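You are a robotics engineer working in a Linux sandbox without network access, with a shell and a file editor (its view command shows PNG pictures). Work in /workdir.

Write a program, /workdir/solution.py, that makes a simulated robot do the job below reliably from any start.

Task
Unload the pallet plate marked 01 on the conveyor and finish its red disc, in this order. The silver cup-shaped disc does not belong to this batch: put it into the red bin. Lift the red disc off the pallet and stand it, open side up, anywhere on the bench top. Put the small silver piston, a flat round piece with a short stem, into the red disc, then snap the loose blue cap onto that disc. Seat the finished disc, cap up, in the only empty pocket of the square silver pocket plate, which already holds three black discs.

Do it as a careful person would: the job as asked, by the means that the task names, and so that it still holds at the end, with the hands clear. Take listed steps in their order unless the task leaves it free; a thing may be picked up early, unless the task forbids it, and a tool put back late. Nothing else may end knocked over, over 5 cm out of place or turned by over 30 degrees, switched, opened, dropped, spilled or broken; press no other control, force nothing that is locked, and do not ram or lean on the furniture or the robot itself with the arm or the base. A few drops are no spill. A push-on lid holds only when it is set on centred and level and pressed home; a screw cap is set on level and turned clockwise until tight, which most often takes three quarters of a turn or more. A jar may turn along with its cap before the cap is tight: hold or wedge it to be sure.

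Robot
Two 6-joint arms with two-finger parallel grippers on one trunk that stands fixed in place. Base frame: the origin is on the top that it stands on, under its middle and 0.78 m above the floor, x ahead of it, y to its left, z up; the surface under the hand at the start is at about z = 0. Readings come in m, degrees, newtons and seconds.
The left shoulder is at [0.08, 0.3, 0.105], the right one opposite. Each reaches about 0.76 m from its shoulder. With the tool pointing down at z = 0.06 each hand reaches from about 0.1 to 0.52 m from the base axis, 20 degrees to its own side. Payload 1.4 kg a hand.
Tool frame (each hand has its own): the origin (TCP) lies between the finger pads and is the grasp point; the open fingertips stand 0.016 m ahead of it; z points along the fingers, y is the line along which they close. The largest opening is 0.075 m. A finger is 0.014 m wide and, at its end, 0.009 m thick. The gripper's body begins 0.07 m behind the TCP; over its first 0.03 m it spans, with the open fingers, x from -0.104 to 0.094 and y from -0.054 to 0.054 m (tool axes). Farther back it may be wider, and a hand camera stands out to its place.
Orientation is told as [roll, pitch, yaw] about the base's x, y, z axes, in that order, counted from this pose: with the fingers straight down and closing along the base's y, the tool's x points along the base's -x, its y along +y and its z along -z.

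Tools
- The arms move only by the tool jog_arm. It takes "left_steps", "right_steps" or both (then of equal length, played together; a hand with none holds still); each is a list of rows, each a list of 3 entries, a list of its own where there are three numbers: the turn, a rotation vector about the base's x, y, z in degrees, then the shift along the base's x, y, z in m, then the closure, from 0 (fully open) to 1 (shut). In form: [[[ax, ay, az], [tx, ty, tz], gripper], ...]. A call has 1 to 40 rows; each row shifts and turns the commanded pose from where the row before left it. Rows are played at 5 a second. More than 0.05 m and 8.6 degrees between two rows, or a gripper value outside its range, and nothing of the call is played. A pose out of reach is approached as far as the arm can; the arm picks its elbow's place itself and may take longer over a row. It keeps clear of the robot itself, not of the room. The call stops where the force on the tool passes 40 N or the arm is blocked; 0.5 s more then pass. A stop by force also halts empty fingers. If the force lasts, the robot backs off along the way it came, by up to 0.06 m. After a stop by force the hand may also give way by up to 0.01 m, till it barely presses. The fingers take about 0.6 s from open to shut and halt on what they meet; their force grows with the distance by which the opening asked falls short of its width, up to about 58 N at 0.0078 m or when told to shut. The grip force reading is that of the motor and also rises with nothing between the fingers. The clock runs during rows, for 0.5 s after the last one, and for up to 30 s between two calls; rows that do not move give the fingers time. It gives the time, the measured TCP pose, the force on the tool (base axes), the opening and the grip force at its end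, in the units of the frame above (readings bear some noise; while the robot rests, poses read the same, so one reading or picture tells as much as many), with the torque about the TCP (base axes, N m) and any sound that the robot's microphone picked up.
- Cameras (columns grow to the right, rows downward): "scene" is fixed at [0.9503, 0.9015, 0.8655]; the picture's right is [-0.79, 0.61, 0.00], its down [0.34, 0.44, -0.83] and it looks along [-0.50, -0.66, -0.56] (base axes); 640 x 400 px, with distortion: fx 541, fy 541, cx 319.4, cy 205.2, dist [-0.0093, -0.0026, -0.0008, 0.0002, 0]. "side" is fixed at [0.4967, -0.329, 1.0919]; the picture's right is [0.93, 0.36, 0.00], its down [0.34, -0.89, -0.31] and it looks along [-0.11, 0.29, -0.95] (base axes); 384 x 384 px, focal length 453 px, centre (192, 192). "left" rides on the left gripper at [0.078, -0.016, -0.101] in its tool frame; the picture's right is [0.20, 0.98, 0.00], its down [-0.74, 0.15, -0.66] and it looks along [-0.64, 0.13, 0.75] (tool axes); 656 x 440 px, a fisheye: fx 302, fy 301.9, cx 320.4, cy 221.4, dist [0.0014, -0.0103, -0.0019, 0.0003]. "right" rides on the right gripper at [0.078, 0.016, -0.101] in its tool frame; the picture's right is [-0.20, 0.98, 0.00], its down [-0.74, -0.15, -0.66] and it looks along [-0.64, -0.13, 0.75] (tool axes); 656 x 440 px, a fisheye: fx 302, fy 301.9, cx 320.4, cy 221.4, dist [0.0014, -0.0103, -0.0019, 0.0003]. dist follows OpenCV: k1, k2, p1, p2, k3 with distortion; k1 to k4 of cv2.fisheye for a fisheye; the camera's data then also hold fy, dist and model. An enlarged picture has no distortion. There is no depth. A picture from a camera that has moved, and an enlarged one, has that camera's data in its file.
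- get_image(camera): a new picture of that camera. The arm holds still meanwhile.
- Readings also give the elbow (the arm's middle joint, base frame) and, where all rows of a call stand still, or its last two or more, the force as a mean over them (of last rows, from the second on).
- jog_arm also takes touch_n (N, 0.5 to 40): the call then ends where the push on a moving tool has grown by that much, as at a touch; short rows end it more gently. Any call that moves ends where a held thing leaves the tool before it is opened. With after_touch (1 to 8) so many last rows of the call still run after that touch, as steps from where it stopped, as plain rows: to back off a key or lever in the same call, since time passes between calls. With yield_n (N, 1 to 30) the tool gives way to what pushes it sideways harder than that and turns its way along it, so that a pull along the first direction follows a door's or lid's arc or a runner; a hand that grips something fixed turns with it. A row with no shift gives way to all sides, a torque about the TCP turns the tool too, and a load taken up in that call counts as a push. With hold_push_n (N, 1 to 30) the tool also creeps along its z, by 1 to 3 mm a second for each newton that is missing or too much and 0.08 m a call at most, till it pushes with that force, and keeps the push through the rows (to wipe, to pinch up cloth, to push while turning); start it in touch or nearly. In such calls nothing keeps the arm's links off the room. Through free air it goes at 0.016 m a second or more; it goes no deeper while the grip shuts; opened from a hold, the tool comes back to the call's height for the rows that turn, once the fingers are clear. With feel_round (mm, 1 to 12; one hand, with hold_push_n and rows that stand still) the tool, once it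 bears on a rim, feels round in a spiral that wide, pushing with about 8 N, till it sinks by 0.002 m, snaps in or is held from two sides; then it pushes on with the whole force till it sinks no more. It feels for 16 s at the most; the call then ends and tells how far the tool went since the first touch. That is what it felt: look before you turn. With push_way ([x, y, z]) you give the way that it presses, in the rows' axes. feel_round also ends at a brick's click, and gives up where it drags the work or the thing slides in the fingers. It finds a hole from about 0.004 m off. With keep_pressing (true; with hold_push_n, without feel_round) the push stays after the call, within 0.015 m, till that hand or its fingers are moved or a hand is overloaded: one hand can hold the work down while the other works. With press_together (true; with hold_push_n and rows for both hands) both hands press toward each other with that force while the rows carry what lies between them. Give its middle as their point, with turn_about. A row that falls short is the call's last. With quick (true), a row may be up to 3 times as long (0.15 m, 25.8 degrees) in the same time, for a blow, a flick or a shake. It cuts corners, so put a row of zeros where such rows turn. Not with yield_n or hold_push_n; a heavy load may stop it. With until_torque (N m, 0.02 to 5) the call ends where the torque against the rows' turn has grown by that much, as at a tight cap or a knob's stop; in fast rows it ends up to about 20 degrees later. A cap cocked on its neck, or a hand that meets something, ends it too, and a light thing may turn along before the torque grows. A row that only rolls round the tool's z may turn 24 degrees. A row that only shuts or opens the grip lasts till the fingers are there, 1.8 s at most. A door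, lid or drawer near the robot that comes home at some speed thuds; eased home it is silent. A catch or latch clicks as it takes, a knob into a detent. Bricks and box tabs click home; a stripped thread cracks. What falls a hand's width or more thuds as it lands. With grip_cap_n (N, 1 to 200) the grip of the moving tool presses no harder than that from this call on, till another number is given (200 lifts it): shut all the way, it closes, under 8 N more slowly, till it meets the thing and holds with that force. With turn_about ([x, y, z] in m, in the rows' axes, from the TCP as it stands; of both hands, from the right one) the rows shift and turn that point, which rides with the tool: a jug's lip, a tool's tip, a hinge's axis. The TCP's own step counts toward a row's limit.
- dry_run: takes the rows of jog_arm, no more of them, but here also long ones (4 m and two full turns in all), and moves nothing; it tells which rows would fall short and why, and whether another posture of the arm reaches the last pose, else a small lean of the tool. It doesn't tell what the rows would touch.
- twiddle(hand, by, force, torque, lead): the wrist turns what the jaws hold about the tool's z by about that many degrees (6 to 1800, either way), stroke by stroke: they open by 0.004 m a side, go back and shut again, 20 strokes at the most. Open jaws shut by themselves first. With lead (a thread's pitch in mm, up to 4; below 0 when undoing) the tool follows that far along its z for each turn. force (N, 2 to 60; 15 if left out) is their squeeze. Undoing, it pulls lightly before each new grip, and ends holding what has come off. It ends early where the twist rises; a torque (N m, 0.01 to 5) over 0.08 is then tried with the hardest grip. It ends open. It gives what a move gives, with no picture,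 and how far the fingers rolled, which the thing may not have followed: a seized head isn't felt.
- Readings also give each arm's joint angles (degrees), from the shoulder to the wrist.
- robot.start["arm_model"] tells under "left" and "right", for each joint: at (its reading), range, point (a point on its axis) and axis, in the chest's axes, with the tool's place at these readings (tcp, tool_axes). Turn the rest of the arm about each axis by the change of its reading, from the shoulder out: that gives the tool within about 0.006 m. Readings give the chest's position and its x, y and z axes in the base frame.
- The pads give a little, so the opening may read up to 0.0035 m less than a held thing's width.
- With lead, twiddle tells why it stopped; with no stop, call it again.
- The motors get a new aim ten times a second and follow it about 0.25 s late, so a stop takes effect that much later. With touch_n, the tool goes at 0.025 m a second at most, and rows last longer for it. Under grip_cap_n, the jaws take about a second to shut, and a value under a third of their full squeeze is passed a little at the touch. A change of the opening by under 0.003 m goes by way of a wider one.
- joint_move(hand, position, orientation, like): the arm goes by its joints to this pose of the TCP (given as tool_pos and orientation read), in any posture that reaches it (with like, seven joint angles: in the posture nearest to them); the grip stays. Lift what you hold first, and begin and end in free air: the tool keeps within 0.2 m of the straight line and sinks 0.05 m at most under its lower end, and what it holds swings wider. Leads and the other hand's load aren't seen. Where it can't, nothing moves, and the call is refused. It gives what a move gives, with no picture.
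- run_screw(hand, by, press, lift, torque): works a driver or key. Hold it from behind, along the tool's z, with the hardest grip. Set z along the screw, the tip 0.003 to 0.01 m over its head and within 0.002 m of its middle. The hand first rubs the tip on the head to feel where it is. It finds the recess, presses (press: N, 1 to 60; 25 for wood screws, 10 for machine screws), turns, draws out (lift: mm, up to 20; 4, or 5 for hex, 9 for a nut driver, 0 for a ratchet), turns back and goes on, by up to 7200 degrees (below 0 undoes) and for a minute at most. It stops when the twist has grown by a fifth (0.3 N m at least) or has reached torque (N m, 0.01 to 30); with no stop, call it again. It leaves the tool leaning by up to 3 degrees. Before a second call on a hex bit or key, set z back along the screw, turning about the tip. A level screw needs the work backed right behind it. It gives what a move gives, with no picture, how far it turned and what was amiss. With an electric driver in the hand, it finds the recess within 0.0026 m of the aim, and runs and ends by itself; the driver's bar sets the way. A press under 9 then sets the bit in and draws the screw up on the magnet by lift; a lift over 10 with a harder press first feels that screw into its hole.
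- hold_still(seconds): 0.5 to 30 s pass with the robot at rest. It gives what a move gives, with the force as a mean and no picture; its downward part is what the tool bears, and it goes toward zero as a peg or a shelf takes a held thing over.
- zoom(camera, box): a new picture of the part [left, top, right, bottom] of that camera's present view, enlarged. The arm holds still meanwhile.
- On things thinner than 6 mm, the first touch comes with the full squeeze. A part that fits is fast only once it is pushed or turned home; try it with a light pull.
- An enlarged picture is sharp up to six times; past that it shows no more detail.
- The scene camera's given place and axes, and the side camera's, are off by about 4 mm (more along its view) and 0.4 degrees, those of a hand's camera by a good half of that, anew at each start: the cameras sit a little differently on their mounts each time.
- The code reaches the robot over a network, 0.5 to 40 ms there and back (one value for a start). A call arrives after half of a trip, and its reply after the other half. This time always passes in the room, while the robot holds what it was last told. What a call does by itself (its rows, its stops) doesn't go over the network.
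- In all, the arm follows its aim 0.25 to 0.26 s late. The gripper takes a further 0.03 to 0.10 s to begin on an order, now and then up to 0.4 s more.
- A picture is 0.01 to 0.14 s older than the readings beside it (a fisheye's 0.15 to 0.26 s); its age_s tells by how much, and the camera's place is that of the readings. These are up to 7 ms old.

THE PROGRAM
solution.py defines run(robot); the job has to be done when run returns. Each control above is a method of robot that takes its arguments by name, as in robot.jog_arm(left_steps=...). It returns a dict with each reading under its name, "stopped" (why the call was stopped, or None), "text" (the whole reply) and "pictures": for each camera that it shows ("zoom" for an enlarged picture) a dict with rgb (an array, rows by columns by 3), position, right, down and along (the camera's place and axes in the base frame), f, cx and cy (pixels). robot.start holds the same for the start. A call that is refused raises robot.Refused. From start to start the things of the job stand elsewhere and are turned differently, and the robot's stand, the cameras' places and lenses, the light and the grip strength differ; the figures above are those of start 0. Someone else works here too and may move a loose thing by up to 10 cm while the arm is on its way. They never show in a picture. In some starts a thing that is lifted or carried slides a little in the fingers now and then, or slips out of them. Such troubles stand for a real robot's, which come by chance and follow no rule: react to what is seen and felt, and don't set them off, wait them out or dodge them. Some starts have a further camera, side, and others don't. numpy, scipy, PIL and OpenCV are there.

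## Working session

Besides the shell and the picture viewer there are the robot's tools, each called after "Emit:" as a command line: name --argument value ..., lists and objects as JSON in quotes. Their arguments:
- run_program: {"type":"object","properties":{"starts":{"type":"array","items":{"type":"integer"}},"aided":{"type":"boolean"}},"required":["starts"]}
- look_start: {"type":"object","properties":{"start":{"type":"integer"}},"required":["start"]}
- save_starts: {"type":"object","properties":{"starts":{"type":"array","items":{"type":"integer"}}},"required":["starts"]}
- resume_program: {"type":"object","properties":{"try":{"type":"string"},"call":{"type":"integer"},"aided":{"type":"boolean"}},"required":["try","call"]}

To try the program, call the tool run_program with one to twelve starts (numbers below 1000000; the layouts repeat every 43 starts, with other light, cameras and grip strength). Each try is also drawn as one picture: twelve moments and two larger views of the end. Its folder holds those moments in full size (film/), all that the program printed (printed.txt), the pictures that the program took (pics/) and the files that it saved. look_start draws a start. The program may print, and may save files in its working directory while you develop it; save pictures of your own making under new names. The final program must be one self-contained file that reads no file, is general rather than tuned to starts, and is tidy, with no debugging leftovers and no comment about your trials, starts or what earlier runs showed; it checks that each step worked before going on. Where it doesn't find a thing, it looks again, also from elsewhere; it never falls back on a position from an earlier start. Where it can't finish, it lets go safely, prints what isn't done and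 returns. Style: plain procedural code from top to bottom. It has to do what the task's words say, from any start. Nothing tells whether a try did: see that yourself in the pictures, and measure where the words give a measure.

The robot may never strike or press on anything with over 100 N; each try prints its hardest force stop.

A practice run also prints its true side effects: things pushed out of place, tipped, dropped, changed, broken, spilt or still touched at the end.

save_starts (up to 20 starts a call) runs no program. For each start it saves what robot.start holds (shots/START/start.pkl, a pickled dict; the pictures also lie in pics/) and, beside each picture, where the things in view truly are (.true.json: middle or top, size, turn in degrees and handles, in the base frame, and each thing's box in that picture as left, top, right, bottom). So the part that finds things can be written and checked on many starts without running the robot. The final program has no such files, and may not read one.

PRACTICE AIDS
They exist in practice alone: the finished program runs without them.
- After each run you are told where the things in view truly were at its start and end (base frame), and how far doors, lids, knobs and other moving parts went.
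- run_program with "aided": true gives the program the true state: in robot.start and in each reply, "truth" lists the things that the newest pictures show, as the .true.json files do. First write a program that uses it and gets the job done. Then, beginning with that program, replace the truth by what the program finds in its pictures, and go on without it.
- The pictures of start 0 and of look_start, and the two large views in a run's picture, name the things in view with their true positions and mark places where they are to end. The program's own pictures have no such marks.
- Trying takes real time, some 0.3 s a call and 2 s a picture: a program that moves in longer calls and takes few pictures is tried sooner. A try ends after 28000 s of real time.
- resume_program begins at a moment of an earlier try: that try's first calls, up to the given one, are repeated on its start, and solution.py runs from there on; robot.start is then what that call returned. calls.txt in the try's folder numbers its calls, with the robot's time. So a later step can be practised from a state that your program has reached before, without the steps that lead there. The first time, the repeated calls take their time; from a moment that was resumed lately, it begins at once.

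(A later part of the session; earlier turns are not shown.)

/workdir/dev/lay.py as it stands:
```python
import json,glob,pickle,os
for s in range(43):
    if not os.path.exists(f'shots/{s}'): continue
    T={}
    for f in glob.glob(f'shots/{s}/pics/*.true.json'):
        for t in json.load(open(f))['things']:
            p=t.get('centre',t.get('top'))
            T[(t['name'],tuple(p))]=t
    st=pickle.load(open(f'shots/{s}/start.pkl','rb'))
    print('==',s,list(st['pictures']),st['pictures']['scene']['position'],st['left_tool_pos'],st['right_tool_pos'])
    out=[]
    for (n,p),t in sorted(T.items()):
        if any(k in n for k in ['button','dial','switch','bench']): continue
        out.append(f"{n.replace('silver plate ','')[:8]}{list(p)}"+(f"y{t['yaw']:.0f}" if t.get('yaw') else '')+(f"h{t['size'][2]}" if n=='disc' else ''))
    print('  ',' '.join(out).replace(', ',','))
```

View /workdir/tmp/m1.png

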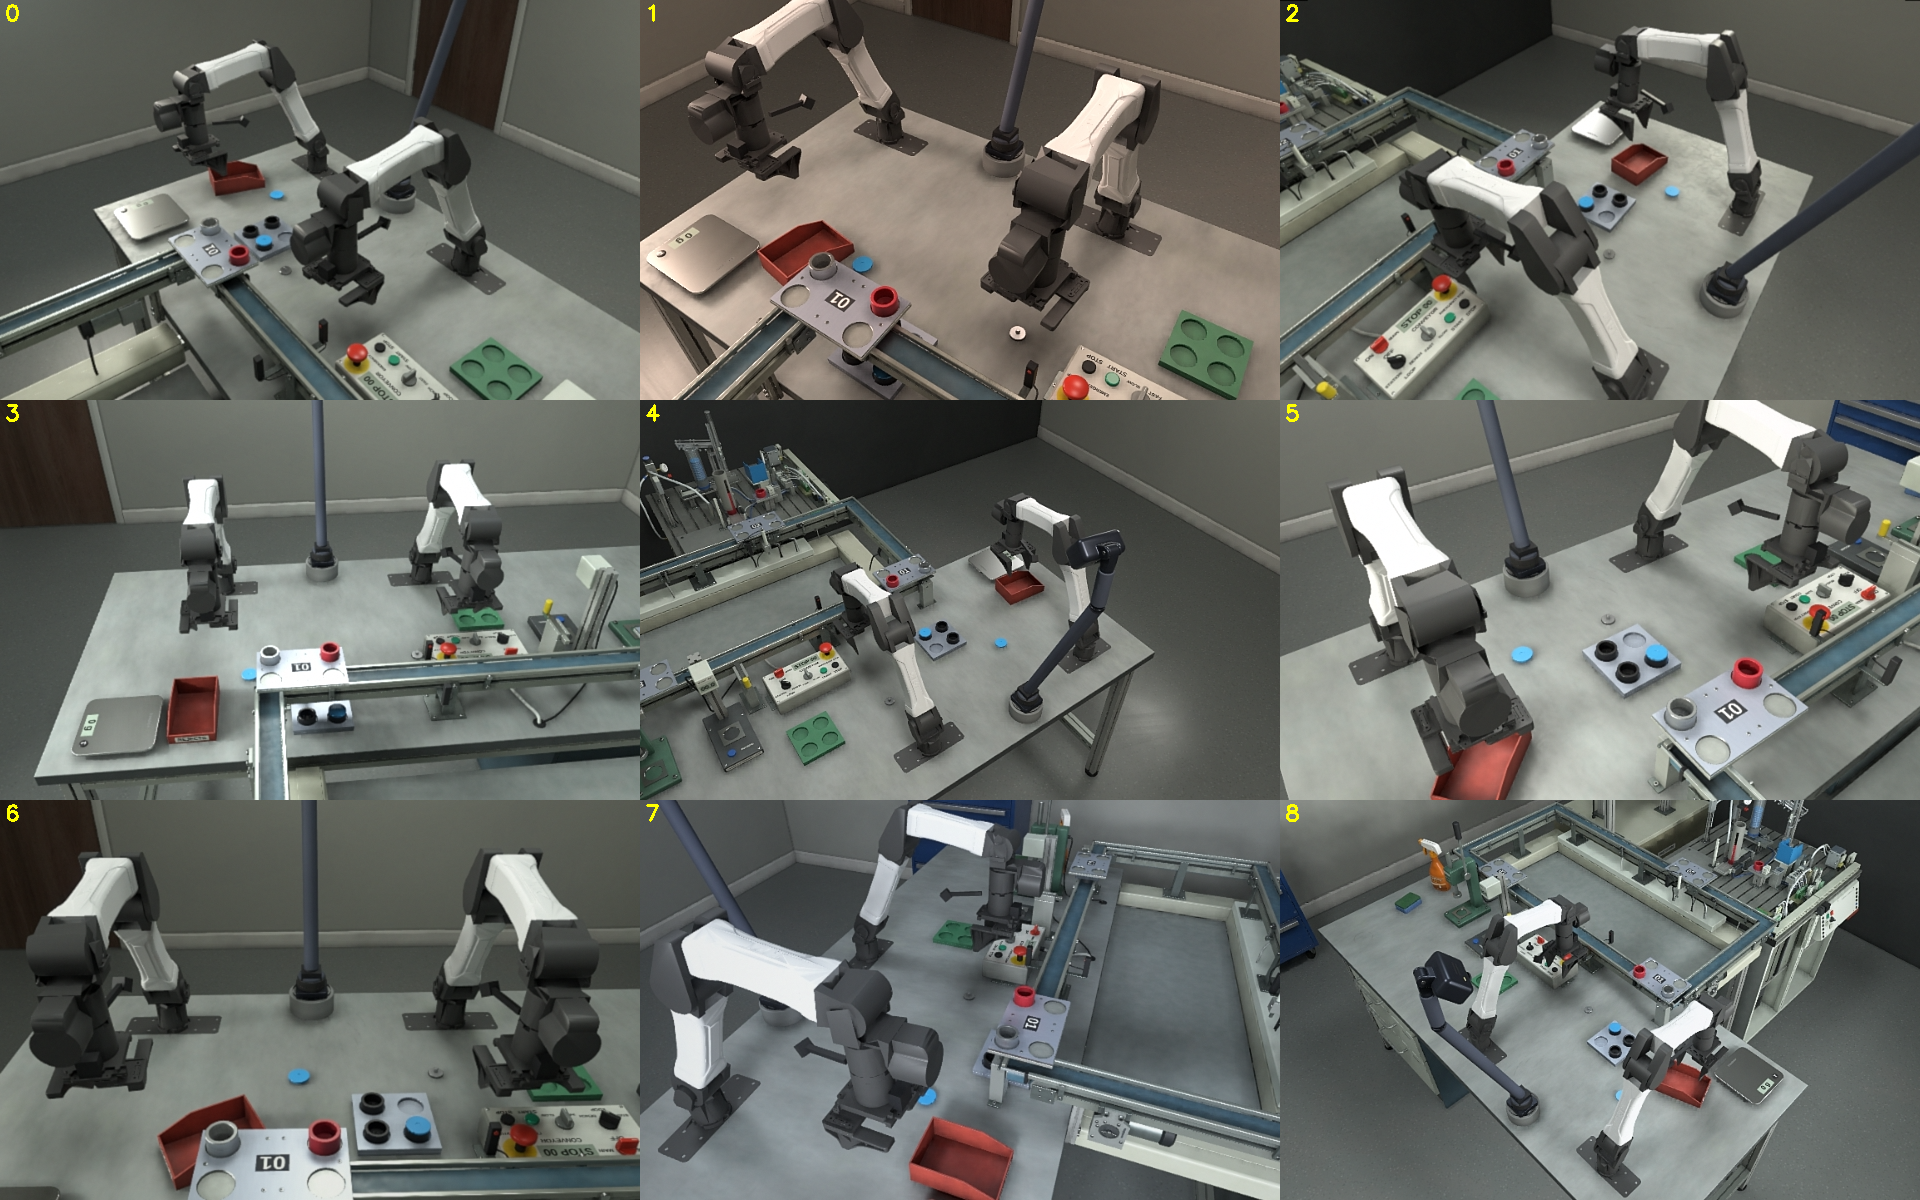

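View /workdir/tmp/m2.png

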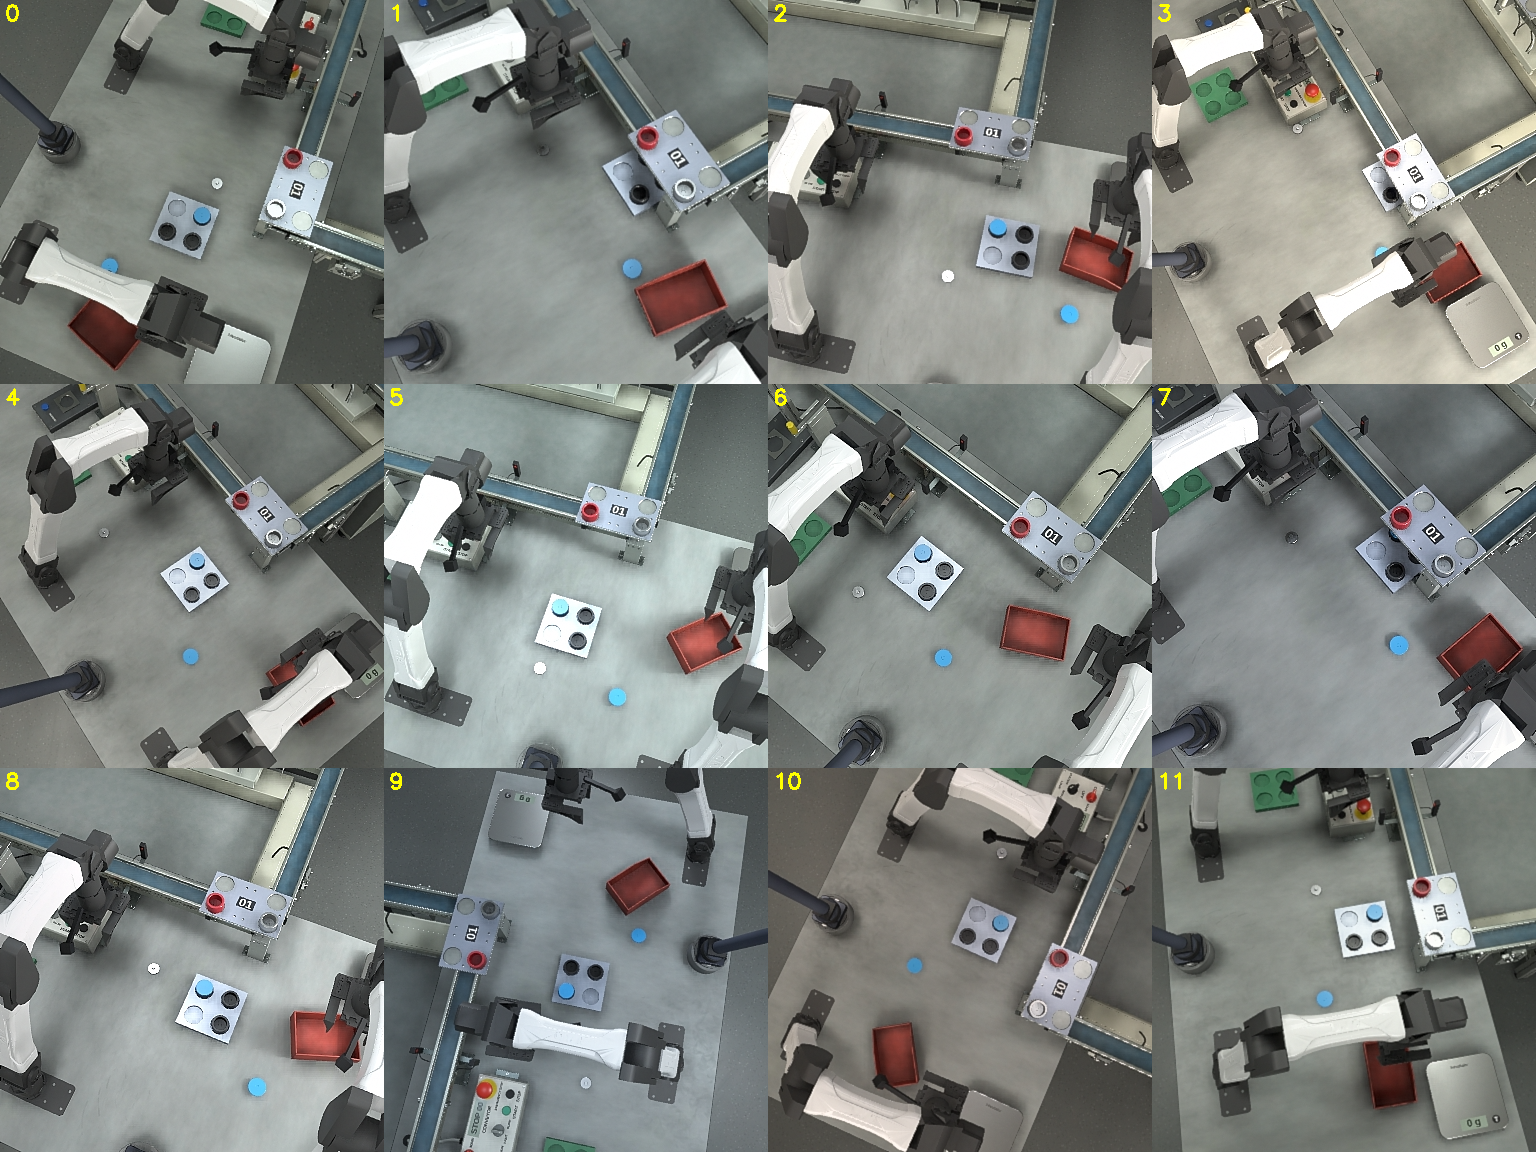

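```bash
cd /workdir; python3 dev/lay.py | tail -26
```

```text
== 30 ['scene', 'right', 'left', 'side'] [ 0.9291 -0.5577  0.6578] [0.3988, 0.2972, 0.1238] [0.3981, -0.2975, 0.131]
   cap[0.25,-0.171,0.004] disc[0.413,-0.044,0.019]h0.021 disc[0.564,-0.065,0.161]h0.025 disc[0.564,0.061,0.161]h0.025 disc tra[0.265,0.5,0.008] emergenc[0.49,0.349,0.081] parts sc[0.588,-0.4,0.009] piston[0.355,0.267,0.008]y67 rejects [0.299,-0.34,0.025]y73 second p[0.347,0.022,0.008]
== 31 ['scene', 'right', 'left', 'side'] [0.1289 1.0316 1.4439] [0.3981, 0.2975, 0.1354] [0.3978, -0.2969, 0.1313]
   cap[0.413,0.205,0.031] disc[0.347,0.139,0.019]h0.022 disc[0.413,0.139,0.019]h0.021 disc[0.413,0.205,0.019]h0.022 disc[0.564,-0.065,0.161]h0.025 disc[0.564,0.061,0.161]h0.025 emergenc[0.49,0.349,0.081] piston[0.392,0.299,0.008]y-96 pocket p[0.38,0.172,0.008] rejects [0.359,-0.246,0.025]y118 second p[0.347,0.205,0.008]
== 32 ['scene', 'right', 'left', 'side'] [ 0.7195 -0.5361  0.803 ] [0.3992, 0.2977, 0.1257] [0.3979, -0.2978, 0.1313]
   cap[0.42,-0.07,0.004] cap[0.583,0.123,0.031] disc[0.564,-0.015,0.161]h0.025 disc[0.564,0.111,0.161]h0.025 disc[0.583,0.123,0.019]h0.022 emergenc[0.49,0.399,0.081] parts sc[0.588,-0.35,0.009] piston[0.386,0.242,0.008]y-141 rejects [0.472,-0.187,0.025]y12 second p[0.517,0.123,0.008]
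== 33 ['scene', 'right', 'left', 'side'] [0.4857 0.4929 0.9776] [0.3994, 0.2973, 0.119] [0.3987, -0.2979, 0.1311]
   cap[0.25,-0.289,0.004] cap[0.413,-0.096,0.031] disc[0.347,-0.162,0.019]h0.022 disc[0.413,-0.162,0.019]h0.021 disc[0.564,-0.065,0.161]h0.025 disc[0.564,0.061,0.161]h0.025 emergenc[0.49,0.349,0.081] piston[0.401,0.016,0.008]y140 pocket p[0.38,-0.129,0.008] rejects [0.243,-0.428,0.025]y-59 second p[0.347,-0.096,0.008]
== 34 ['scene', 'right', 'left', 'side'] [ 0.8489 -0.2312  0.9923] [0.4, 0.2972, 0.1097] [0.3983, -0.2979, 0.131]
   cap[0.25,-0.303,0.004] cap[0.413,-0.11,0.031] disc[0.347,-0.176,0.019]h0.022 disc[0.413,-0.176,0.019]h0.021 disc[0.564,-0.065,0.161]h0.025 disc[0.564,0.061,0.161]h0.025 emergenc[0.49,0.349,0.081] piston[0.309,0.063,0.008]y170 pocket p[0.38,-0.143,0.008] rejects [0.259,-0.41,0.025]y-169 second p[0.347,-0.11,0.008]
== 35 ['scene', 'right', 'left', 'side'] [ 0.9406 -0.4082  0.834 ] [0.3977, 0.2975, 0.1323] [0.3992, -0.2971, 0.131]
   cap[0.25,-0.179,0.004] disc[0.413,-0.052,0.019]h0.021 disc[0.564,-0.165,0.161]h0.025 disc[0.564,-0.039,0.161]h0.025 disc tra[0.265,0.4,0.008] emergenc[0.49,0.249,0.081] pallet g[0.471,0.5,0.135] piston[0.173,0.2,0.008]y141 rejects [0.327,-0.424,0.025]y-29 second p[0.347,0.014,0.008]
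== 36 ['scene', 'right', 'left', 'side'] [ 0.6341 -0.6363  0.7494] [0.3997, 0.2972, 0.1212] [0.3981, -0.2973, 0.1311]
   cap[0.427,-0.12,0.004] cap[0.59,0.073,0.031] disc[0.564,-0.065,0.161]h0.025 disc[0.564,0.061,0.161]h0.025 disc tra[0.265,0.5,0.008] emergenc[0.49,0.349,0.081] parts sc[0.588,-0.4,0.009] piston[0.458,0.097,0.008]y-166 rejects [0.547,-0.24,0.025] second p[0.524,0.073,0.008]
== 37 ['scene', 'right', 'left', 'side'] [ 1.0623 -0.2391  0.6939] [0.3976, 0.2969, 0.14] [0.3973, -0.2981, 0.1293]
   cap[0.25,-0.245,0.004] disc[0.347,-0.118,0.019]h0.022 disc[0.413,-0.118,0.019]h0.021 disc[0.564,-0.065,0.161]h0.025 disc[0.564,0.061,0.161]h0.025 emergenc[0.49,0.349,0.081] piston[0.226,0.004,0.008]y-123 pocket p[0.38,-0.085,0.008] rejects [0.405,-0.324,0.025]y-36 second p[0.347,-0.052,0.008]
== 38 ['scene', 'right', 'left', 'side'] [ 0.8647 -0.1653  0.8659] [0.3978, 0.2972, 0.132] [0.399, -0.2972, 0.1309]
   cap[0.413,0.166,0.031] disc[0.413,0.1,0.019]h0.021 disc[0.413,0.166,0.019]h0.022 disc[0.564,-0.115,0.161]h0.025 disc[0.564,0.011,0.161]h0.025 emergenc[0.49,0.299,0.081] piston[0.238,0.316,0.008]y145 pocket p[0.38,0.133,0.008] rejects [0.456,-0.079,0.025]y122 second p[0.347,0.166,0.008]
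== 39 ['scene', 'right', 'left', 'side'] [ 0.8634 -0.3529  0.752 ] [0.3967, 0.2975, 0.1319] [0.3997, -0.2977, 0.1312]
   cap[0.376,0.123,0.031] disc[0.376,0.057,0.019]h0.021 disc[0.376,0.123,0.019]h0.022 disc[0.564,-0.015,0.161]h0.025 disc[0.564,0.111,0.161]h0.025 emergenc[0.49,0.399,0.081] parts sc[0.588,-0.35,0.009] piston[0.131,0.204,0.008]y-79 pocket p[0.343,0.09,0.008] rejects [0.39,-0.117,0.025]y22 second p[0.31,0.123,0.008]
== 40 ['scene', 'right', 'left', 'side'] [0.0303 0.4136 0.9166] [0.3971, 0.2974, 0.1329] [0.3996, -0.2974, 0.131]
   cap[0.25,-0.167,0.004] disc[0.413,-0.04,0.019]h0.021 disc[0.564,-0.065,0.161]h0.025 disc[0.564,0.061,0.161]h0.025 disc tra[0.265,0.5,0.008] emergenc[0.49,0.349,0.081] parts sc[0.588,-0.4,0.009] piston[0.246,0.009,0.008]y116 rejects [0.399,-0.284,0.025]y-162 second p[0.347,0.026,0.008]
== 41 ['scene', 'right', 'left', 'side'] [1.0306 0.2913 0.8162] [0.3988, 0.2976, 0.1317] [0.3985, -0.2977, 0.131]
   cap[0.399,-0.07,0.004] cap[0.562,0.123,0.031] disc[0.562,0.123,0.019]h0.022 disc[0.564,-0.015,0.161]h0.025 disc[0.564,0.111,0.161]h0.025 emergenc[0.49,0.399,0.081] parts sc[0.588,-0.35,0.009] piston[0.338,0.16,0.008]y-121 pocket p[0.529,0.09,0.008] rejects [0.404,-0.256,0.025]y-100 second p[0.496,0.123,0.008]
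== 42 ['scene', 'right', 'left', 'side'] [ 0.8392 -0.1945  0.8446] [0.3989, 0.2977, 0.1315] [0.3984, -0.2975, 0.1309]
   cap[0.363,0.174,0.031] disc[0.297,0.108,0.019]h0.022 disc[0.363,0.108,0.019]h0.021 disc[0.363,0.174,0.019]h0.022 disc[0.514,-0.015,0.161]h0.025 disc[0.514,0.111,0.161]h0.025 emergenc[0.44,0.399,0.081] parts sc[0.538,-0.35,0.009] piston[0.225,0.159,0.008]y88 pocket p[0.33,0.141,0.008] rejects [0.194,-0.168,0.025]y20 second p[0.297,0.174,0.008]
```

```bash
cd /workdir; cat > solution.py <<'E'
import numpy as np, pickle, time
def run(robot):
    print([a for a in dir(robot) if not a.startswith('_')])
    print(robot.start.keys())
    r=robot.zoom(camera='scene',box=[160,200,320,300]); print(r['text'], {k:v for k,v in r['pictures']['zoom'].items() if k!='rgb'}, r['pictures']['zoom']['rgb'].shape)
    r=robot.zoom(camera='scene',box=[130,90,280,190])
    r=robot.zoom(camera='side',box=[140,140,330,270]);print(r['text'], {k:v for k,v in r['pictures']['zoom'].items() if k!='rgb'}, r['pictures']['zoom']['rgb'].shape)
    r=robot.jog_arm(left_steps=[[[0,0,0],[0,-0.03,0],0]]*8); print(r['text'], r.keys(), list(r['pictures']))
    r=robot.get_image(camera='left'); print(r['text'], r.keys(), r.get('truth'))
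    r=robot.zoom(camera='left',box=[240,20,400,140]);print(r['text'], {k:v for k,v in r['pictures']['zoom'].items() if k!='rgb'}, r['pictures']['zoom']['rgb'].shape)
    r=robot.dry_run(left_steps=[[[0,0,0],[0.3,-0.1,0.1],0]]); print(r)
    r=robot.dry_run(left_steps=[[[0,0,0],[0.05,-0.0,0.0],0]]); print(r)
    r=robot.jog_arm(left_steps=[[[0,0,0],[0,0,0],1]]*4); print(r['text'])
    r=robot.get_image(camera='left')
    r=robot.hold_still(seconds=1); print(r['text'])
E
```

```text
(no output)
```

Emit:
run_program --starts '[0]' --aided true

```text
start 0: the program ran to its end; ended at 6 s after 11 calls; force stops 0; side effects: none; picture: runs/004_start0/film.png
truly, at the start (base frame, m): disc middle [0.564, -0.015, 0.161], turned 0.0 degrees; rejects bin middle [0.306, -0.375, 0.025], turned 162.0 degrees; disc middle [0.564, 0.111, 0.161], turned 0.0 degrees; work bench top [0.225, 0.4, 0.0], turned 0.0 degrees; piston middle [0.416, 0.05, 0.008], turned 5.0 degrees; silver plate second pocket top [0.347, -0.049, 0.008], turned 0.0 degrees; conveyor stop button middle [0.432, 0.399, 0.06], slid to -0.0 (shut 0.0, open 0.004); emergency stop middle [0.49, 0.399, 0.081], slid to 0.0 (shut 0.0, open 0.008); conveyor start button middle [0.432, 0.438, 0.06], slid to -0.0 (shut 0.0, open 0.004); belt speed dial middle [0.441, 0.485, 0.064], turned to 0.0 degrees (shut -45.0, open 45.0); cap middle [0.25, -0.242, 0.004], turned 0.0 degrees; disc middle [0.413, -0.115, 0.019], turned 0.0 degrees; disc middle [0.347, -0.115, 0.019], turned 0.0 degrees; parts scale middle [0.588, -0.35, 0.009], turned 0.0 degrees; pocket plate middle [0.38, -0.082, 0.008], turned 0.0 degrees; destination switch middle [0.443, 0.553, 0.064], turned to -45.0 degrees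 (shut -45.0, open 45.0)
truly, at the end (base frame, m): disc middle [0.564, -0.015, 0.161], turned 0.0 degrees; rejects bin middle [0.306, -0.375, 0.025], turned 162.0 degrees; disc middle [0.564, 0.111, 0.161], turned 0.0 degrees; work bench top [0.225, 0.4, 0.0], turned 0.0 degrees; piston middle [0.416, 0.05, 0.008], turned 5.0 degrees; silver plate second pocket top [0.347, -0.049, 0.008], turned 0.0 degrees; cap middle [0.413, -0.049, 0.031], turned 0.0 degrees; disc middle [0.413, -0.049, 0.019], turned 0.0 degrees; pallet plate middle [0.595, 0.048, 0.13], turned 0.0 degrees; pocket plate middle [0.38, -0.082, 0.008], turned 0.0 degrees; cap middle [0.25, -0.242, 0.004], turned 0.0 degrees; disc middle [0.413, -0.115, 0.019], turned 0.0 degrees; disc middle [0.347, -0.115, 0.019], turned 0.0 degrees; parts scale middle [0.588, -0.35, 0.009], turned 0.0 degrees; parts scale tare button middle [0.64, -0.412, 0.019], slid to -0.0 (shut 0.0, open 0.002); conveyor stop button middle [0.432, 0.399, 0.06], slid to -0.0 (shut 0.0, open 0.004)
truly, parts that move: conveyor stop button slides from 0 (shut) to 4 (open) mm: -0 at the start, -0 to -0 on the way, -0 at the end; emergency stop slides from 0 (shut) to 8 (open) mm: 0 at the start, 0 to 0 on the way, 0 at the end; conveyor start button slides from 0 (shut) to 4 (open) mm: -0 at the start, -0 to -0 on the way, -0 at the end; belt speed dial turns from -45 (shut) to 45 (open) degrees: 0 at the start, 0 to 0 on the way, 0 at the end; destination switch turns from -45 (shut) to 45 (open) degrees: -45 at the start, -45 to -45 on the way, -45 at the end; parts scale tare button slides from 0 (shut) to 2 (open) mm: -0 at the start, -0 to -0 on the way, -0 at the end
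 0.004], 'size': [0.04, 0.04, 0.008], 'yaw': 0.0, 'tilt': 0, 'foot_top_z': [0.0, 0.008]}, {'name': 'disc', 'centre': [0.413, -0.115, 0.019], 'size': [0.04, 0.04, 0.021], 'yaw': 0.0, 'tilt': 0, 'foot_top_z': [0.008, 0.029]}, {'name': 'disc', 'centre': [0.347, -0.115, 0.019], 'size': [0.04, 0.04, 0.022], 'yaw': 0.0, 'tilt': 0, 'foot_top_z': [0.008, 0.031]}, {'name': 'parts scale', 'centre': [0.588, -0.35, 0.009], 'size': [0.16, 0.17, 0.018], 'yaw': 0.0, 'tilt': 0, 'foot_top_z': [0.0, 0.018]}, {'name': 'parts scale tare button', 'centre': [0.64, -0.412, 0.019], 'handles': [[0.64, -0.412, 0.021]], 'moves': 'slides', 'axis': [0.0, 0.0, -1.0], 'now': -0.0, 'shut_open': [0.0, 0.002]}, {'name': 'conveyor stop button', 'centre': [0.432, 0.399, 0.06], 'handles': [[0.432, 0.399, 0.063]], 'moves': 'slides', 'axis': [0.0, 0.0, -1.0], 'now': -0.0, 'shut_open': [0.0, 0.004]}], 'pictures': {}}
time_s: 4.0
left_tool_pos: [0.405, 0.0695, 0.1159]
left_orientation: [-1.5, -2.1, 0.0]
left_force: [-1.9, 1.8, -1.0]
left_mean force: [-1.12, 0.77, -0.84]
left_ft_torque: [-0.11, -0.13, -0.02]
left_gripper_width: 0.0
left_finger_force: 42.1
left_joint angles: [30.6, 41.7, 0.0, 49.4, 86.4, 89.8, 30.6]
left_elbow: [0.2281, 0.1987, 0.2996]
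right_tool_pos: [0.399, -0.2979, 0.131]
right_orientation: [0.2, -0.3, -0.2]
right_force: [-0.1, 0.3, 0.0]
right_mean force: [-0.33, 0.16, 0.16]
right_ft_torque: [-0.03, -0.01, 0.01]
right_gripper_width: 0.075
right_finger_force: 0.1
right_joint angles: [0.2, 24.8, 0.0, 72.8, 82.1, 89.8, 0.4]
right_elbow: [0.1899, -0.2995, 0.344]
left joints allow a turn about the tool's z of: [10.0, -80.0]
chest position: [0.0002, 0.0, 0.1051]
chest axes: [[1.0, 0.0, 0.0], [0.0, 1.0, 0.0], [0.0, 0.0, 1.0]]
time_s: 5.5
left_tool_pos: [0.405, 0.0695, 0.1159]
left_orientation: [-1.4, -2.1, 0.0]
left_force: [-2.1, 1.2, -0.5]
left_mean force: [-1.68, 1.08, -0.89]
left_ft_torque: [-0.09, -0.13, -0.04]
left_gripper_width: 0.0
left_finger_force: 41.8
left_joint angles: [30.6, 41.7, 0.0, 49.4, 86.4, 89.8, 30.6]
left_elbow: [0.2281, 0.1987, 0.2996]
right_tool_pos: [0.399, -0.2979, 0.131]
right_orientation: [0.2, -0.3, -0.2]
right_force: [0.3, -0.2, 0.4]
right_mean force: [-0.34, 0.09, -0.27]
right_ft_torque: [0.02, -0.01, -0.02]
right_gripper_width: 0.075
right_finger_force: 0.1
right_joint angles: [0.2, 24.8, 0.0, 72.8, 82.1, 89.8, 0.4]
right_elbow: [0.1899, -0.2995, 0.344]
chest position: [0.0002, 0.0, 0.1051]
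chest axes: [[1.0, 0.0, 0.0], [0.0, 1.0, 0.0], [0.0, 0.0, 1.0]]
```

```bash
cd /workdir; ls runs/004_start0 runs/004_start0/*/; cut -c1-420 runs/004_start0/printed.txt | grep -v "^right_\|^chest" | head -60; cat runs/004_start0/calls.txt
```

```text
runs/004_start0:
calls.txt
film
film.png
pics
printed.txt
solution.py

runs/004_start0/film/:
00_0s.png
01_0s.png
02_0s.png
03_6s.png
04_6s.png
05_6s.png
06_6s.png
07_6s.png
08_6s.png
09_6s.png
10_6s.png
11_6s.png

runs/004_start0/pics/:
000_left.json
000_left.png
000_right.json
000_right.png
000_scene.json
000_scene.png
000_side.json
000_side.png
001_zoom.json
001_zoom.png
002_zoom.json
002_zoom.png
003_zoom.json
003_zoom.png
005_left.json
005_left.png
006_zoom.json
006_zoom.png
010_left.json
010_left.png
['Refused', 'start']
dict_keys(['stopped', 'text', 'time_s', 'left_tool_pos', 'left_orientation', 'left_force', 'left_ft_torque', 'left_gripper_width', 'left_finger_force', 'left_joint angles', 'left_elbow', 'right_tool_pos', 'right_orientation', 'right_force', 'right_ft_torque', 'right_gripper_width', 'right_finger_force', 'right_joint angles', 'right_elbow', 'chest position', 'chest axes', 'truth', 'pictures', 'arm_model'])
3.96 times; it has an f, cx and cy of its own {'position': array([0.9503, 0.9015, 0.8655]), 'right': array([-0.7946,  0.6072,  0.    ]), 'down': array([ 0.3398,  0.4447, -0.8287]), 'along': array([-0.5032, -0.6585, -0.5597]), 'f': 2144.0, 'cx': 635.1, 'cy': 20.4, 'age_s': 0.049} (397, 640, 3)
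2.02 times; it has an f, cx and cy of its own {'position': array([ 0.4967, -0.329 ,  1.0919]), 'right': array([0.933 , 0.3599, 0.    ]), 'down': array([ 0.3418, -0.8859, -0.3135]), 'along': array([-0.1128,  0.2925, -0.9496]), 'f': 915.5, 'cx': 105.1, 'cy': 165.7, 'age_s': 0.048} (384, 384, 3)
time_s: 2.2
left_tool_pos: [0.4045, 0.0693, 0.1159]
left_orientation: [-1.7, -1.9, 0.0]
left_force: [-5.8, 3.6, -2.6]
left_ft_torque: [-0.09, -0.14, 0.0]
left_gripper_width: 0.0749
left_finger_force: 0.0
left_joint angles: [30.5, 41.7, 0.0, 49.4, 86.4, 89.5, 30.5]
left_elbow: [0.2274, 0.2023, 0.3026]
left hand out of reach, approached as far as the arm can: row 8 (row 8: joint 4 at its end (1 is at the shoulder); short by 0.018 m and 0.0 degrees)
left joints allow a turn about the tool's z of: [10.0, -80.0]
taken dict_keys(['stopped', 'text', 'taken', 'truth', 'pictures']) [{'name': 'disc', 'centre': [0.564, -0.015, 0.161], 'size': [0.04, 0.04, 0.025], 'yaw': 0.0, 'tilt': 0, 'foot_top_z': [0.149, 0.174]}, {'name': 'rejects bin', 'centre': [0.306, -0.375, 0.025], 'size': [0.15, 0.1, 0.05], 'yaw': 162.0, 'tilt': 0, 'foot_top_z': [0.0, 0.05]}, {'name': 'disc', 'centre': [0.564, 0.111, 0.161], 'size': [0.04, 0.04, 0.025], '
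3.36 times; it has an f, cx and cy of its own {'position': array([0.3227, 0.0556, 0.2153]), 'right': array([-0.1998,  0.9792, -0.0355]), 'down': array([0.7178, 0.1709, 0.6749]), 'along': array([ 0.667 ,  0.1093, -0.737 ]), 'f': 1014.8, 'cx': 329.4, 'cy': 881.1, 'age_s': 0.256} (656, 656, 3)
{'stopped': None, 'text': 'left hand would fall short: row 1 (row 1: joint 4 at its end (1 is at the shoulder); short by 0.33 m and 0.0 degrees; no clear posture reaches the last pose from here)', 'left hand would fall short': 'row 1 (row 1: joint 4 at its end (1 is at the shoulder); short by 0.33 m and 0.0 degrees; no clear posture reaches the last pose from here)', 'truth': [{'name': 'disc', 'centre': [0.564, -0.01
{'stopped': None, 'text': 'left hand would fall short: row 1 (row 1: joint 4 at its end (1 is at the shoulder); short by 0.047 m and 0.0 degrees; no clear posture reaches the last pose from here; it does with the tool turned by [-15.0, 0.0, 0.0] degrees about the base axes)', 'left hand would fall short': 'row 1 (row 1: joint 4 at its end (1 is at the shoulder); short by 0.047 m and 0.0 degrees; no clear posture reac
time_s: 4.0
left_tool_pos: [0.405, 0.0695, 0.1159]
left_orientation: [-1.5, -2.1, 0.0]
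left_force: [-1.9, 1.8, -1.0]
left_mean force: [-1.12, 0.77, -0.84]
left_ft_torque: [-0.11, -0.13, -0.02]
left_gripper_width: 0.0
left_finger_force: 42.1
left_joint angles: [30.6, 41.7, 0.0, 49.4, 86.4, 89.8, 30.6]
left_elbow: [0.2281, 0.1987, 0.2996]
left joints allow a turn about the tool's z of: [10.0, -80.0]
time_s: 5.5
left_tool_pos: [0.405, 0.0695, 0.1159]
left_orientation: [-1.4, -2.1, 0.0]
left_force: [-2.1, 1.2, -0.5]
left_mean force: [-1.68, 1.08, -0.89]
left_ft_torque: [-0.09, -0.13, -0.04]
left_gripper_width: 0.0
left_finger_force: 41.8
left_joint angles: [30.6, 41.7, 0.0, 49.4, 86.4, 89.8, 30.6]
left_elbow: [0.2281, 0.1987, 0.2996]
1 0.1 s zoom
2 0.1 s zoom
3 0.1 s zoom
4 2.2 s jog_arm
5 2.2 s get_image
6 2.2 s zoom
7 2.3 s dry_run
8 2.3 s dry_run
9 4.0 s jog_arm
10 4.0 s get_image
11 5.5 s hold_still
```

```bash
cd /workdir; cat > dev/cat.py <<'E'
import sys,cv2,numpy as np
out=sys.argv[1]; cols=int(sys.argv[2]); sc=float(sys.argv[3]); fs=sys.argv[4:]
ims=[]
for f in fs:
    im=cv2.imread(f)
    if sc!=1: im=cv2.resize(im,None,fx=sc,fy=sc,interpolation=cv2.INTER_AREA if sc<1 else cv2.INTER_CUBIC)
    cv2.putText(im,f.split('/')[-1][:-4],(3,14),0,0.45,(0,255,255),1)
    ims.append(im)
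H=max(i.shape[0] for i in ims);W=max(i.shape[1] for i in ims)
ims=[cv2.copyMakeBorder(i,0,H-i.shape[0],0,W-i.shape[1],0) for i in ims]
while len(ims)%cols: ims.append(np.zeros_like(ims[0]))
cv2.imwrite(out,np.vstack([np.hstack(ims[i:i+cols]) for i in range(0,len(ims),cols)]))
E
P=runs/004_start0/pics; python3 dev/cat.py tmp/a.png 2 1 $P/001_zoom.png $P/002_zoom.png $P/005_left.png $P/010_left.png; python3 dev/cat.py tmp/b.png 2 1 $P/003_zoom.png $P/006_zoom.png
```

```text
(no output)
```

View /workdir/tmp/a.png

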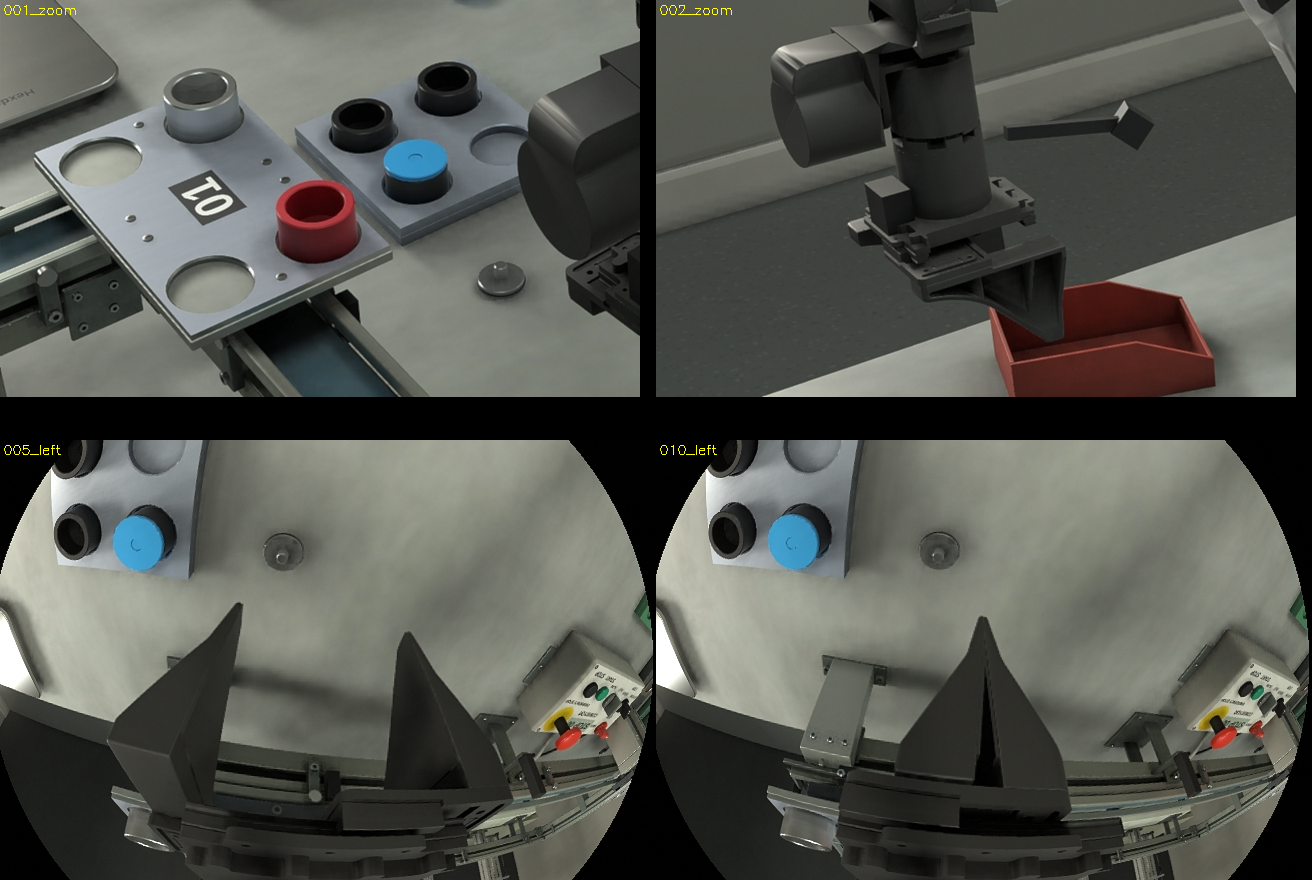

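View /workdir/tmp/b.png

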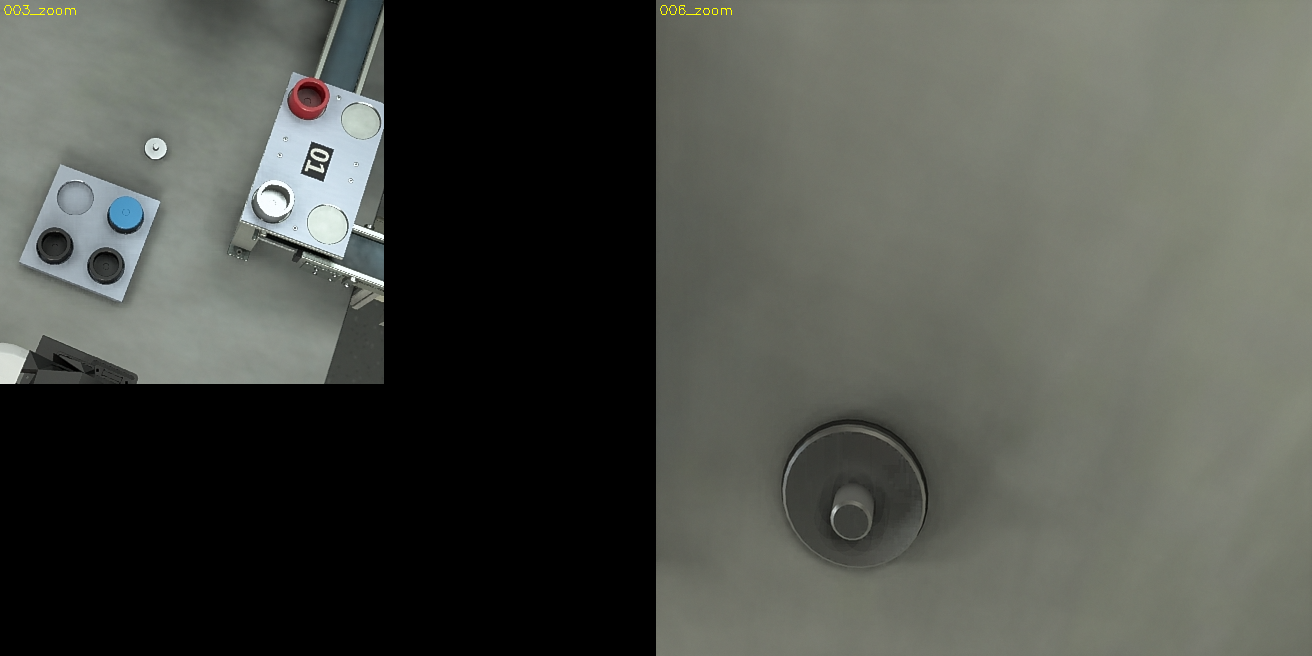

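```bash
cd /workdir; cat > dev/kin.py <<'E'
import numpy as np, cv2, pickle
from scipy.spatial.transform import Rotation as Rot
R0=np.diag([-1.,1.,-1.])
def rot(v): return Rot.from_rotvec(v).as_matrix()
def R_of(o): return Rot.from_euler('xyz',o,degrees=True).as_matrix()@R0
def ori_of(R): return Rot.from_matrix(R@R0).as_euler('xyz',degrees=True)
def fk(st,hand,q,all=False):
    m=st['arm_model'][hand]; R=np.eye(3); t=np.array(st['chest position'],float); J=[]
    for i in range(7):
        a=np.array(m['axis'][i]); 
        if not a.any(): continue
        a=a/np.linalg.norm(a); p=np.array(m['point'][i])
        J.append((R@p+t,R@a))
        Q=rot(a*np.radians(q[i]-m['at'][i])); t=t+R@(p-Q@p); R=R@Q
    Rt=Rot.from_matrix(np.array(m['tool_axes']).T).as_matrix()
    if all: return R@np.array(m['tcp'])+t, R@Rt, J
    return R@np.array(m['tcp'])+t, R@Rt
IDX=[0,1,3,4,5,6]
def ik(st,hand,p,R,q0=None):
    m=st['arm_model'][hand]; q=np.array(q0 if q0 is not None else m['at'],float); rg=np.array(m['range'])
    for it in range(60):
        pp,RR,J=fk(st,hand,q,True)
        e=np.r_[p-pp,0.2*Rot.from_matrix(R@RR.T).as_rotvec()]
        if np.linalg.norm(e)<1e-5: break
        A=np.array([np.r_[np.cross(a,pp-o),0.2*a] for o,a in J]).T
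        d=np.linalg.solve(A.T@A+1e-5*np.eye(6),A.T@e); d*=min(1,0.4/np.abs(d).max())
        q[IDX]+=np.degrees(d)
    ok=np.linalg.norm(e)<1e-4
    return q,(min((q-rg[:,0])[IDX].min(),(rg[:,1]-q)[IDX].min()) if ok else -99)
E
cat > dev/t1.py <<'E'
import sys; sys.path.insert(0,'dev')
from kin import *
st=pickle.load(open('shots/0/start.pkl','rb'))
p,R=fk(st,'left',[30.6, 41.7, 0.0, 49.4, 86.4, 89.8, 30.6]); print(p,ori_of(R))
for z in [0.01,0.03,0.06,0.1,0.13,0.165,0.2,0.25,0.3]:
    out=[]
    for t in [0,10,20,30,40,50,60]:
        ok=[r for r in np.arange(0.05,0.8,0.01) if ik(st,'left',np.array([0.06+r,0.3,z]),R_of([0,-t,0]))[1]>3]
        out.append(f"{t}:{min(ok):.2f}-{max(ok):.2f}" if ok else f"{t}:none")
    print(z,*out)
E
python3 dev/t1.py
```

```text
[0.40513565 0.06923651 0.11593356] [-1.44515275 -2.04865678  0.01649236]
0.01 0:0.05-0.46 10:0.05-0.51 20:0.05-0.55 30:0.07-0.60 40:0.12-0.64 50:0.21-0.68 60:0.29-0.71
0.03 0:0.05-0.45 10:0.05-0.50 20:0.05-0.55 30:0.06-0.59 40:0.11-0.63 50:0.15-0.67 60:0.26-0.71
0.06 0:0.05-0.43 10:0.05-0.49 20:0.05-0.53 30:0.05-0.58 40:0.09-0.62 50:0.14-0.67 60:0.18-0.71
0.1 0:0.05-0.40 10:0.05-0.46 20:0.05-0.52 30:0.05-0.56 40:0.06-0.61 50:0.11-0.65 60:0.16-0.69
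0.13 0:0.10-0.36 10:0.08-0.44 20:0.07-0.50 30:0.06-0.55 40:0.05-0.59 50:0.08-0.64 60:0.14-0.68
0.165 0:0.20-0.26 10:0.12-0.39 20:0.09-0.47 30:0.08-0.52 40:0.06-0.57 50:0.05-0.62 60:0.11-0.67
0.2 0:none 10:0.21-0.31 20:0.13-0.43 30:0.10-0.50 40:0.08-0.55 50:0.06-0.60 60:0.05-0.65
0.25 0:none 10:none 20:none 30:0.15-0.44 40:0.11-0.51 50:0.08-0.57 60:0.05-0.62
0.3 0:none 10:none 20:none 30:none 40:0.16-0.45 50:0.11-0.52 60:0.07-0.58
```

```bash
cd /workdir; cat > dev/xlib.py <<'E'
class Log:
    def __init__(s,robot): s.r=robot; s.L=[('start',{},robot.start)]; s.Refused=robot.Refused; s.start=robot.start; s.last=dict(robot.start)
    def __getattr__(s,n):
        def f(**k):
            r=getattr(s.r,n)(**k); s.L.append((n,k,r)); s.last.update(r); return r
        return f
    def save(s):
        pickle.dump(s.L,open('log.pkl','wb'))
def pose(rb,h): return np.array(rb.last[h+'_tool_pos']),R_of(rb.last[h+'_orientation'])
def rel(rb,h,dp,dv,g,step=0.03,rest=0,**k):
    n=int(max(1,np.ceil(np.linalg.norm(dp)/step),np.ceil(np.degrees(np.linalg.norm(dv))/6)))
    rows=[[list(np.degrees(dv)/n),list(np.array(dp)/n),g]]*n+[[[0,0,0],[0,0,0],g]]*rest
    return rb.jog_arm(**{h+'_steps':rows},**k)
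def mv(rb,h,p,R,g,**k):
    p0,Q=pose(rb,h)
    return rel(rb,h,np.array(p)-p0,Rot.from_matrix(R@Q.T).as_rotvec(),g,**k)
def err(rb,h,p,R):
    p0,Q=pose(rb,h); return np.round((p0-p)*1000,1),np.round(np.degrees(Rot.from_matrix(Q@R.T).as_rotvec()),1)
def radial(h,p,tilt,dy=0,roll=0):
    return R_of([roll,-tilt,dy+np.degrees(np.arctan2(p[1]-(0.3 if h=='left' else -0.3),p[0]-0.06))])
E
cat > dev/x1.py <<'E'
def run(robot):
    rb=Log(robot)
    try: go(rb)
    finally: rb.save()
def go(rb):
    T=np.array([0.38,0.0,0])
    for h,s in (('left',1),('right',-1)):
        mv(rb,h,[0.33,s*0.3,0.2],radial(h,[0.33,s*0.3],30),0)
    for h,s in (('left',1),('right',-1)):
        P=[((0.30,0.1,0.2),25,0),((0.36,0.0,0.18),25,0),((0.36,0.0,0.12),10,0),((0.38,0.02,0.08),20,0),((0.40,0.0,0.08),35,0),((0.38,0.0,0.10),20,40),((0.36,0.0,0.12),15,-40),
           ((0.3,0.02,0.1),0,30),((0.3,0.02,0.1),20,30),((0.3,-0.04,0.14),30,50),((0.30,0.1,0.2),25,0)]
        for p,t,dy in P:
            p=np.array([p[0],s*p[1]-0.03,p[2]]); R=radial(h,p,t,s*dy)
            mv(rb,h,p,R,0,rest=2); e=[err(rb,h,p,R)]
            for k in range(3):
                mv(rb,h,p,R,0,rest=1); e.append(err(rb,h,p,R))
            print(h,p,t,dy,*[f"{a}{b}" for a,b in e],file=open('out.txt','a'))
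            rb.get_image(camera=h)
        mv(rb,h,[0.33,s*0.3,0.2],radial(h,[0.33,s*0.3],30),0)
E
cat dev/kin.py dev/xlib.py dev/x1.py > solution.py
```

```text
(no output)
```

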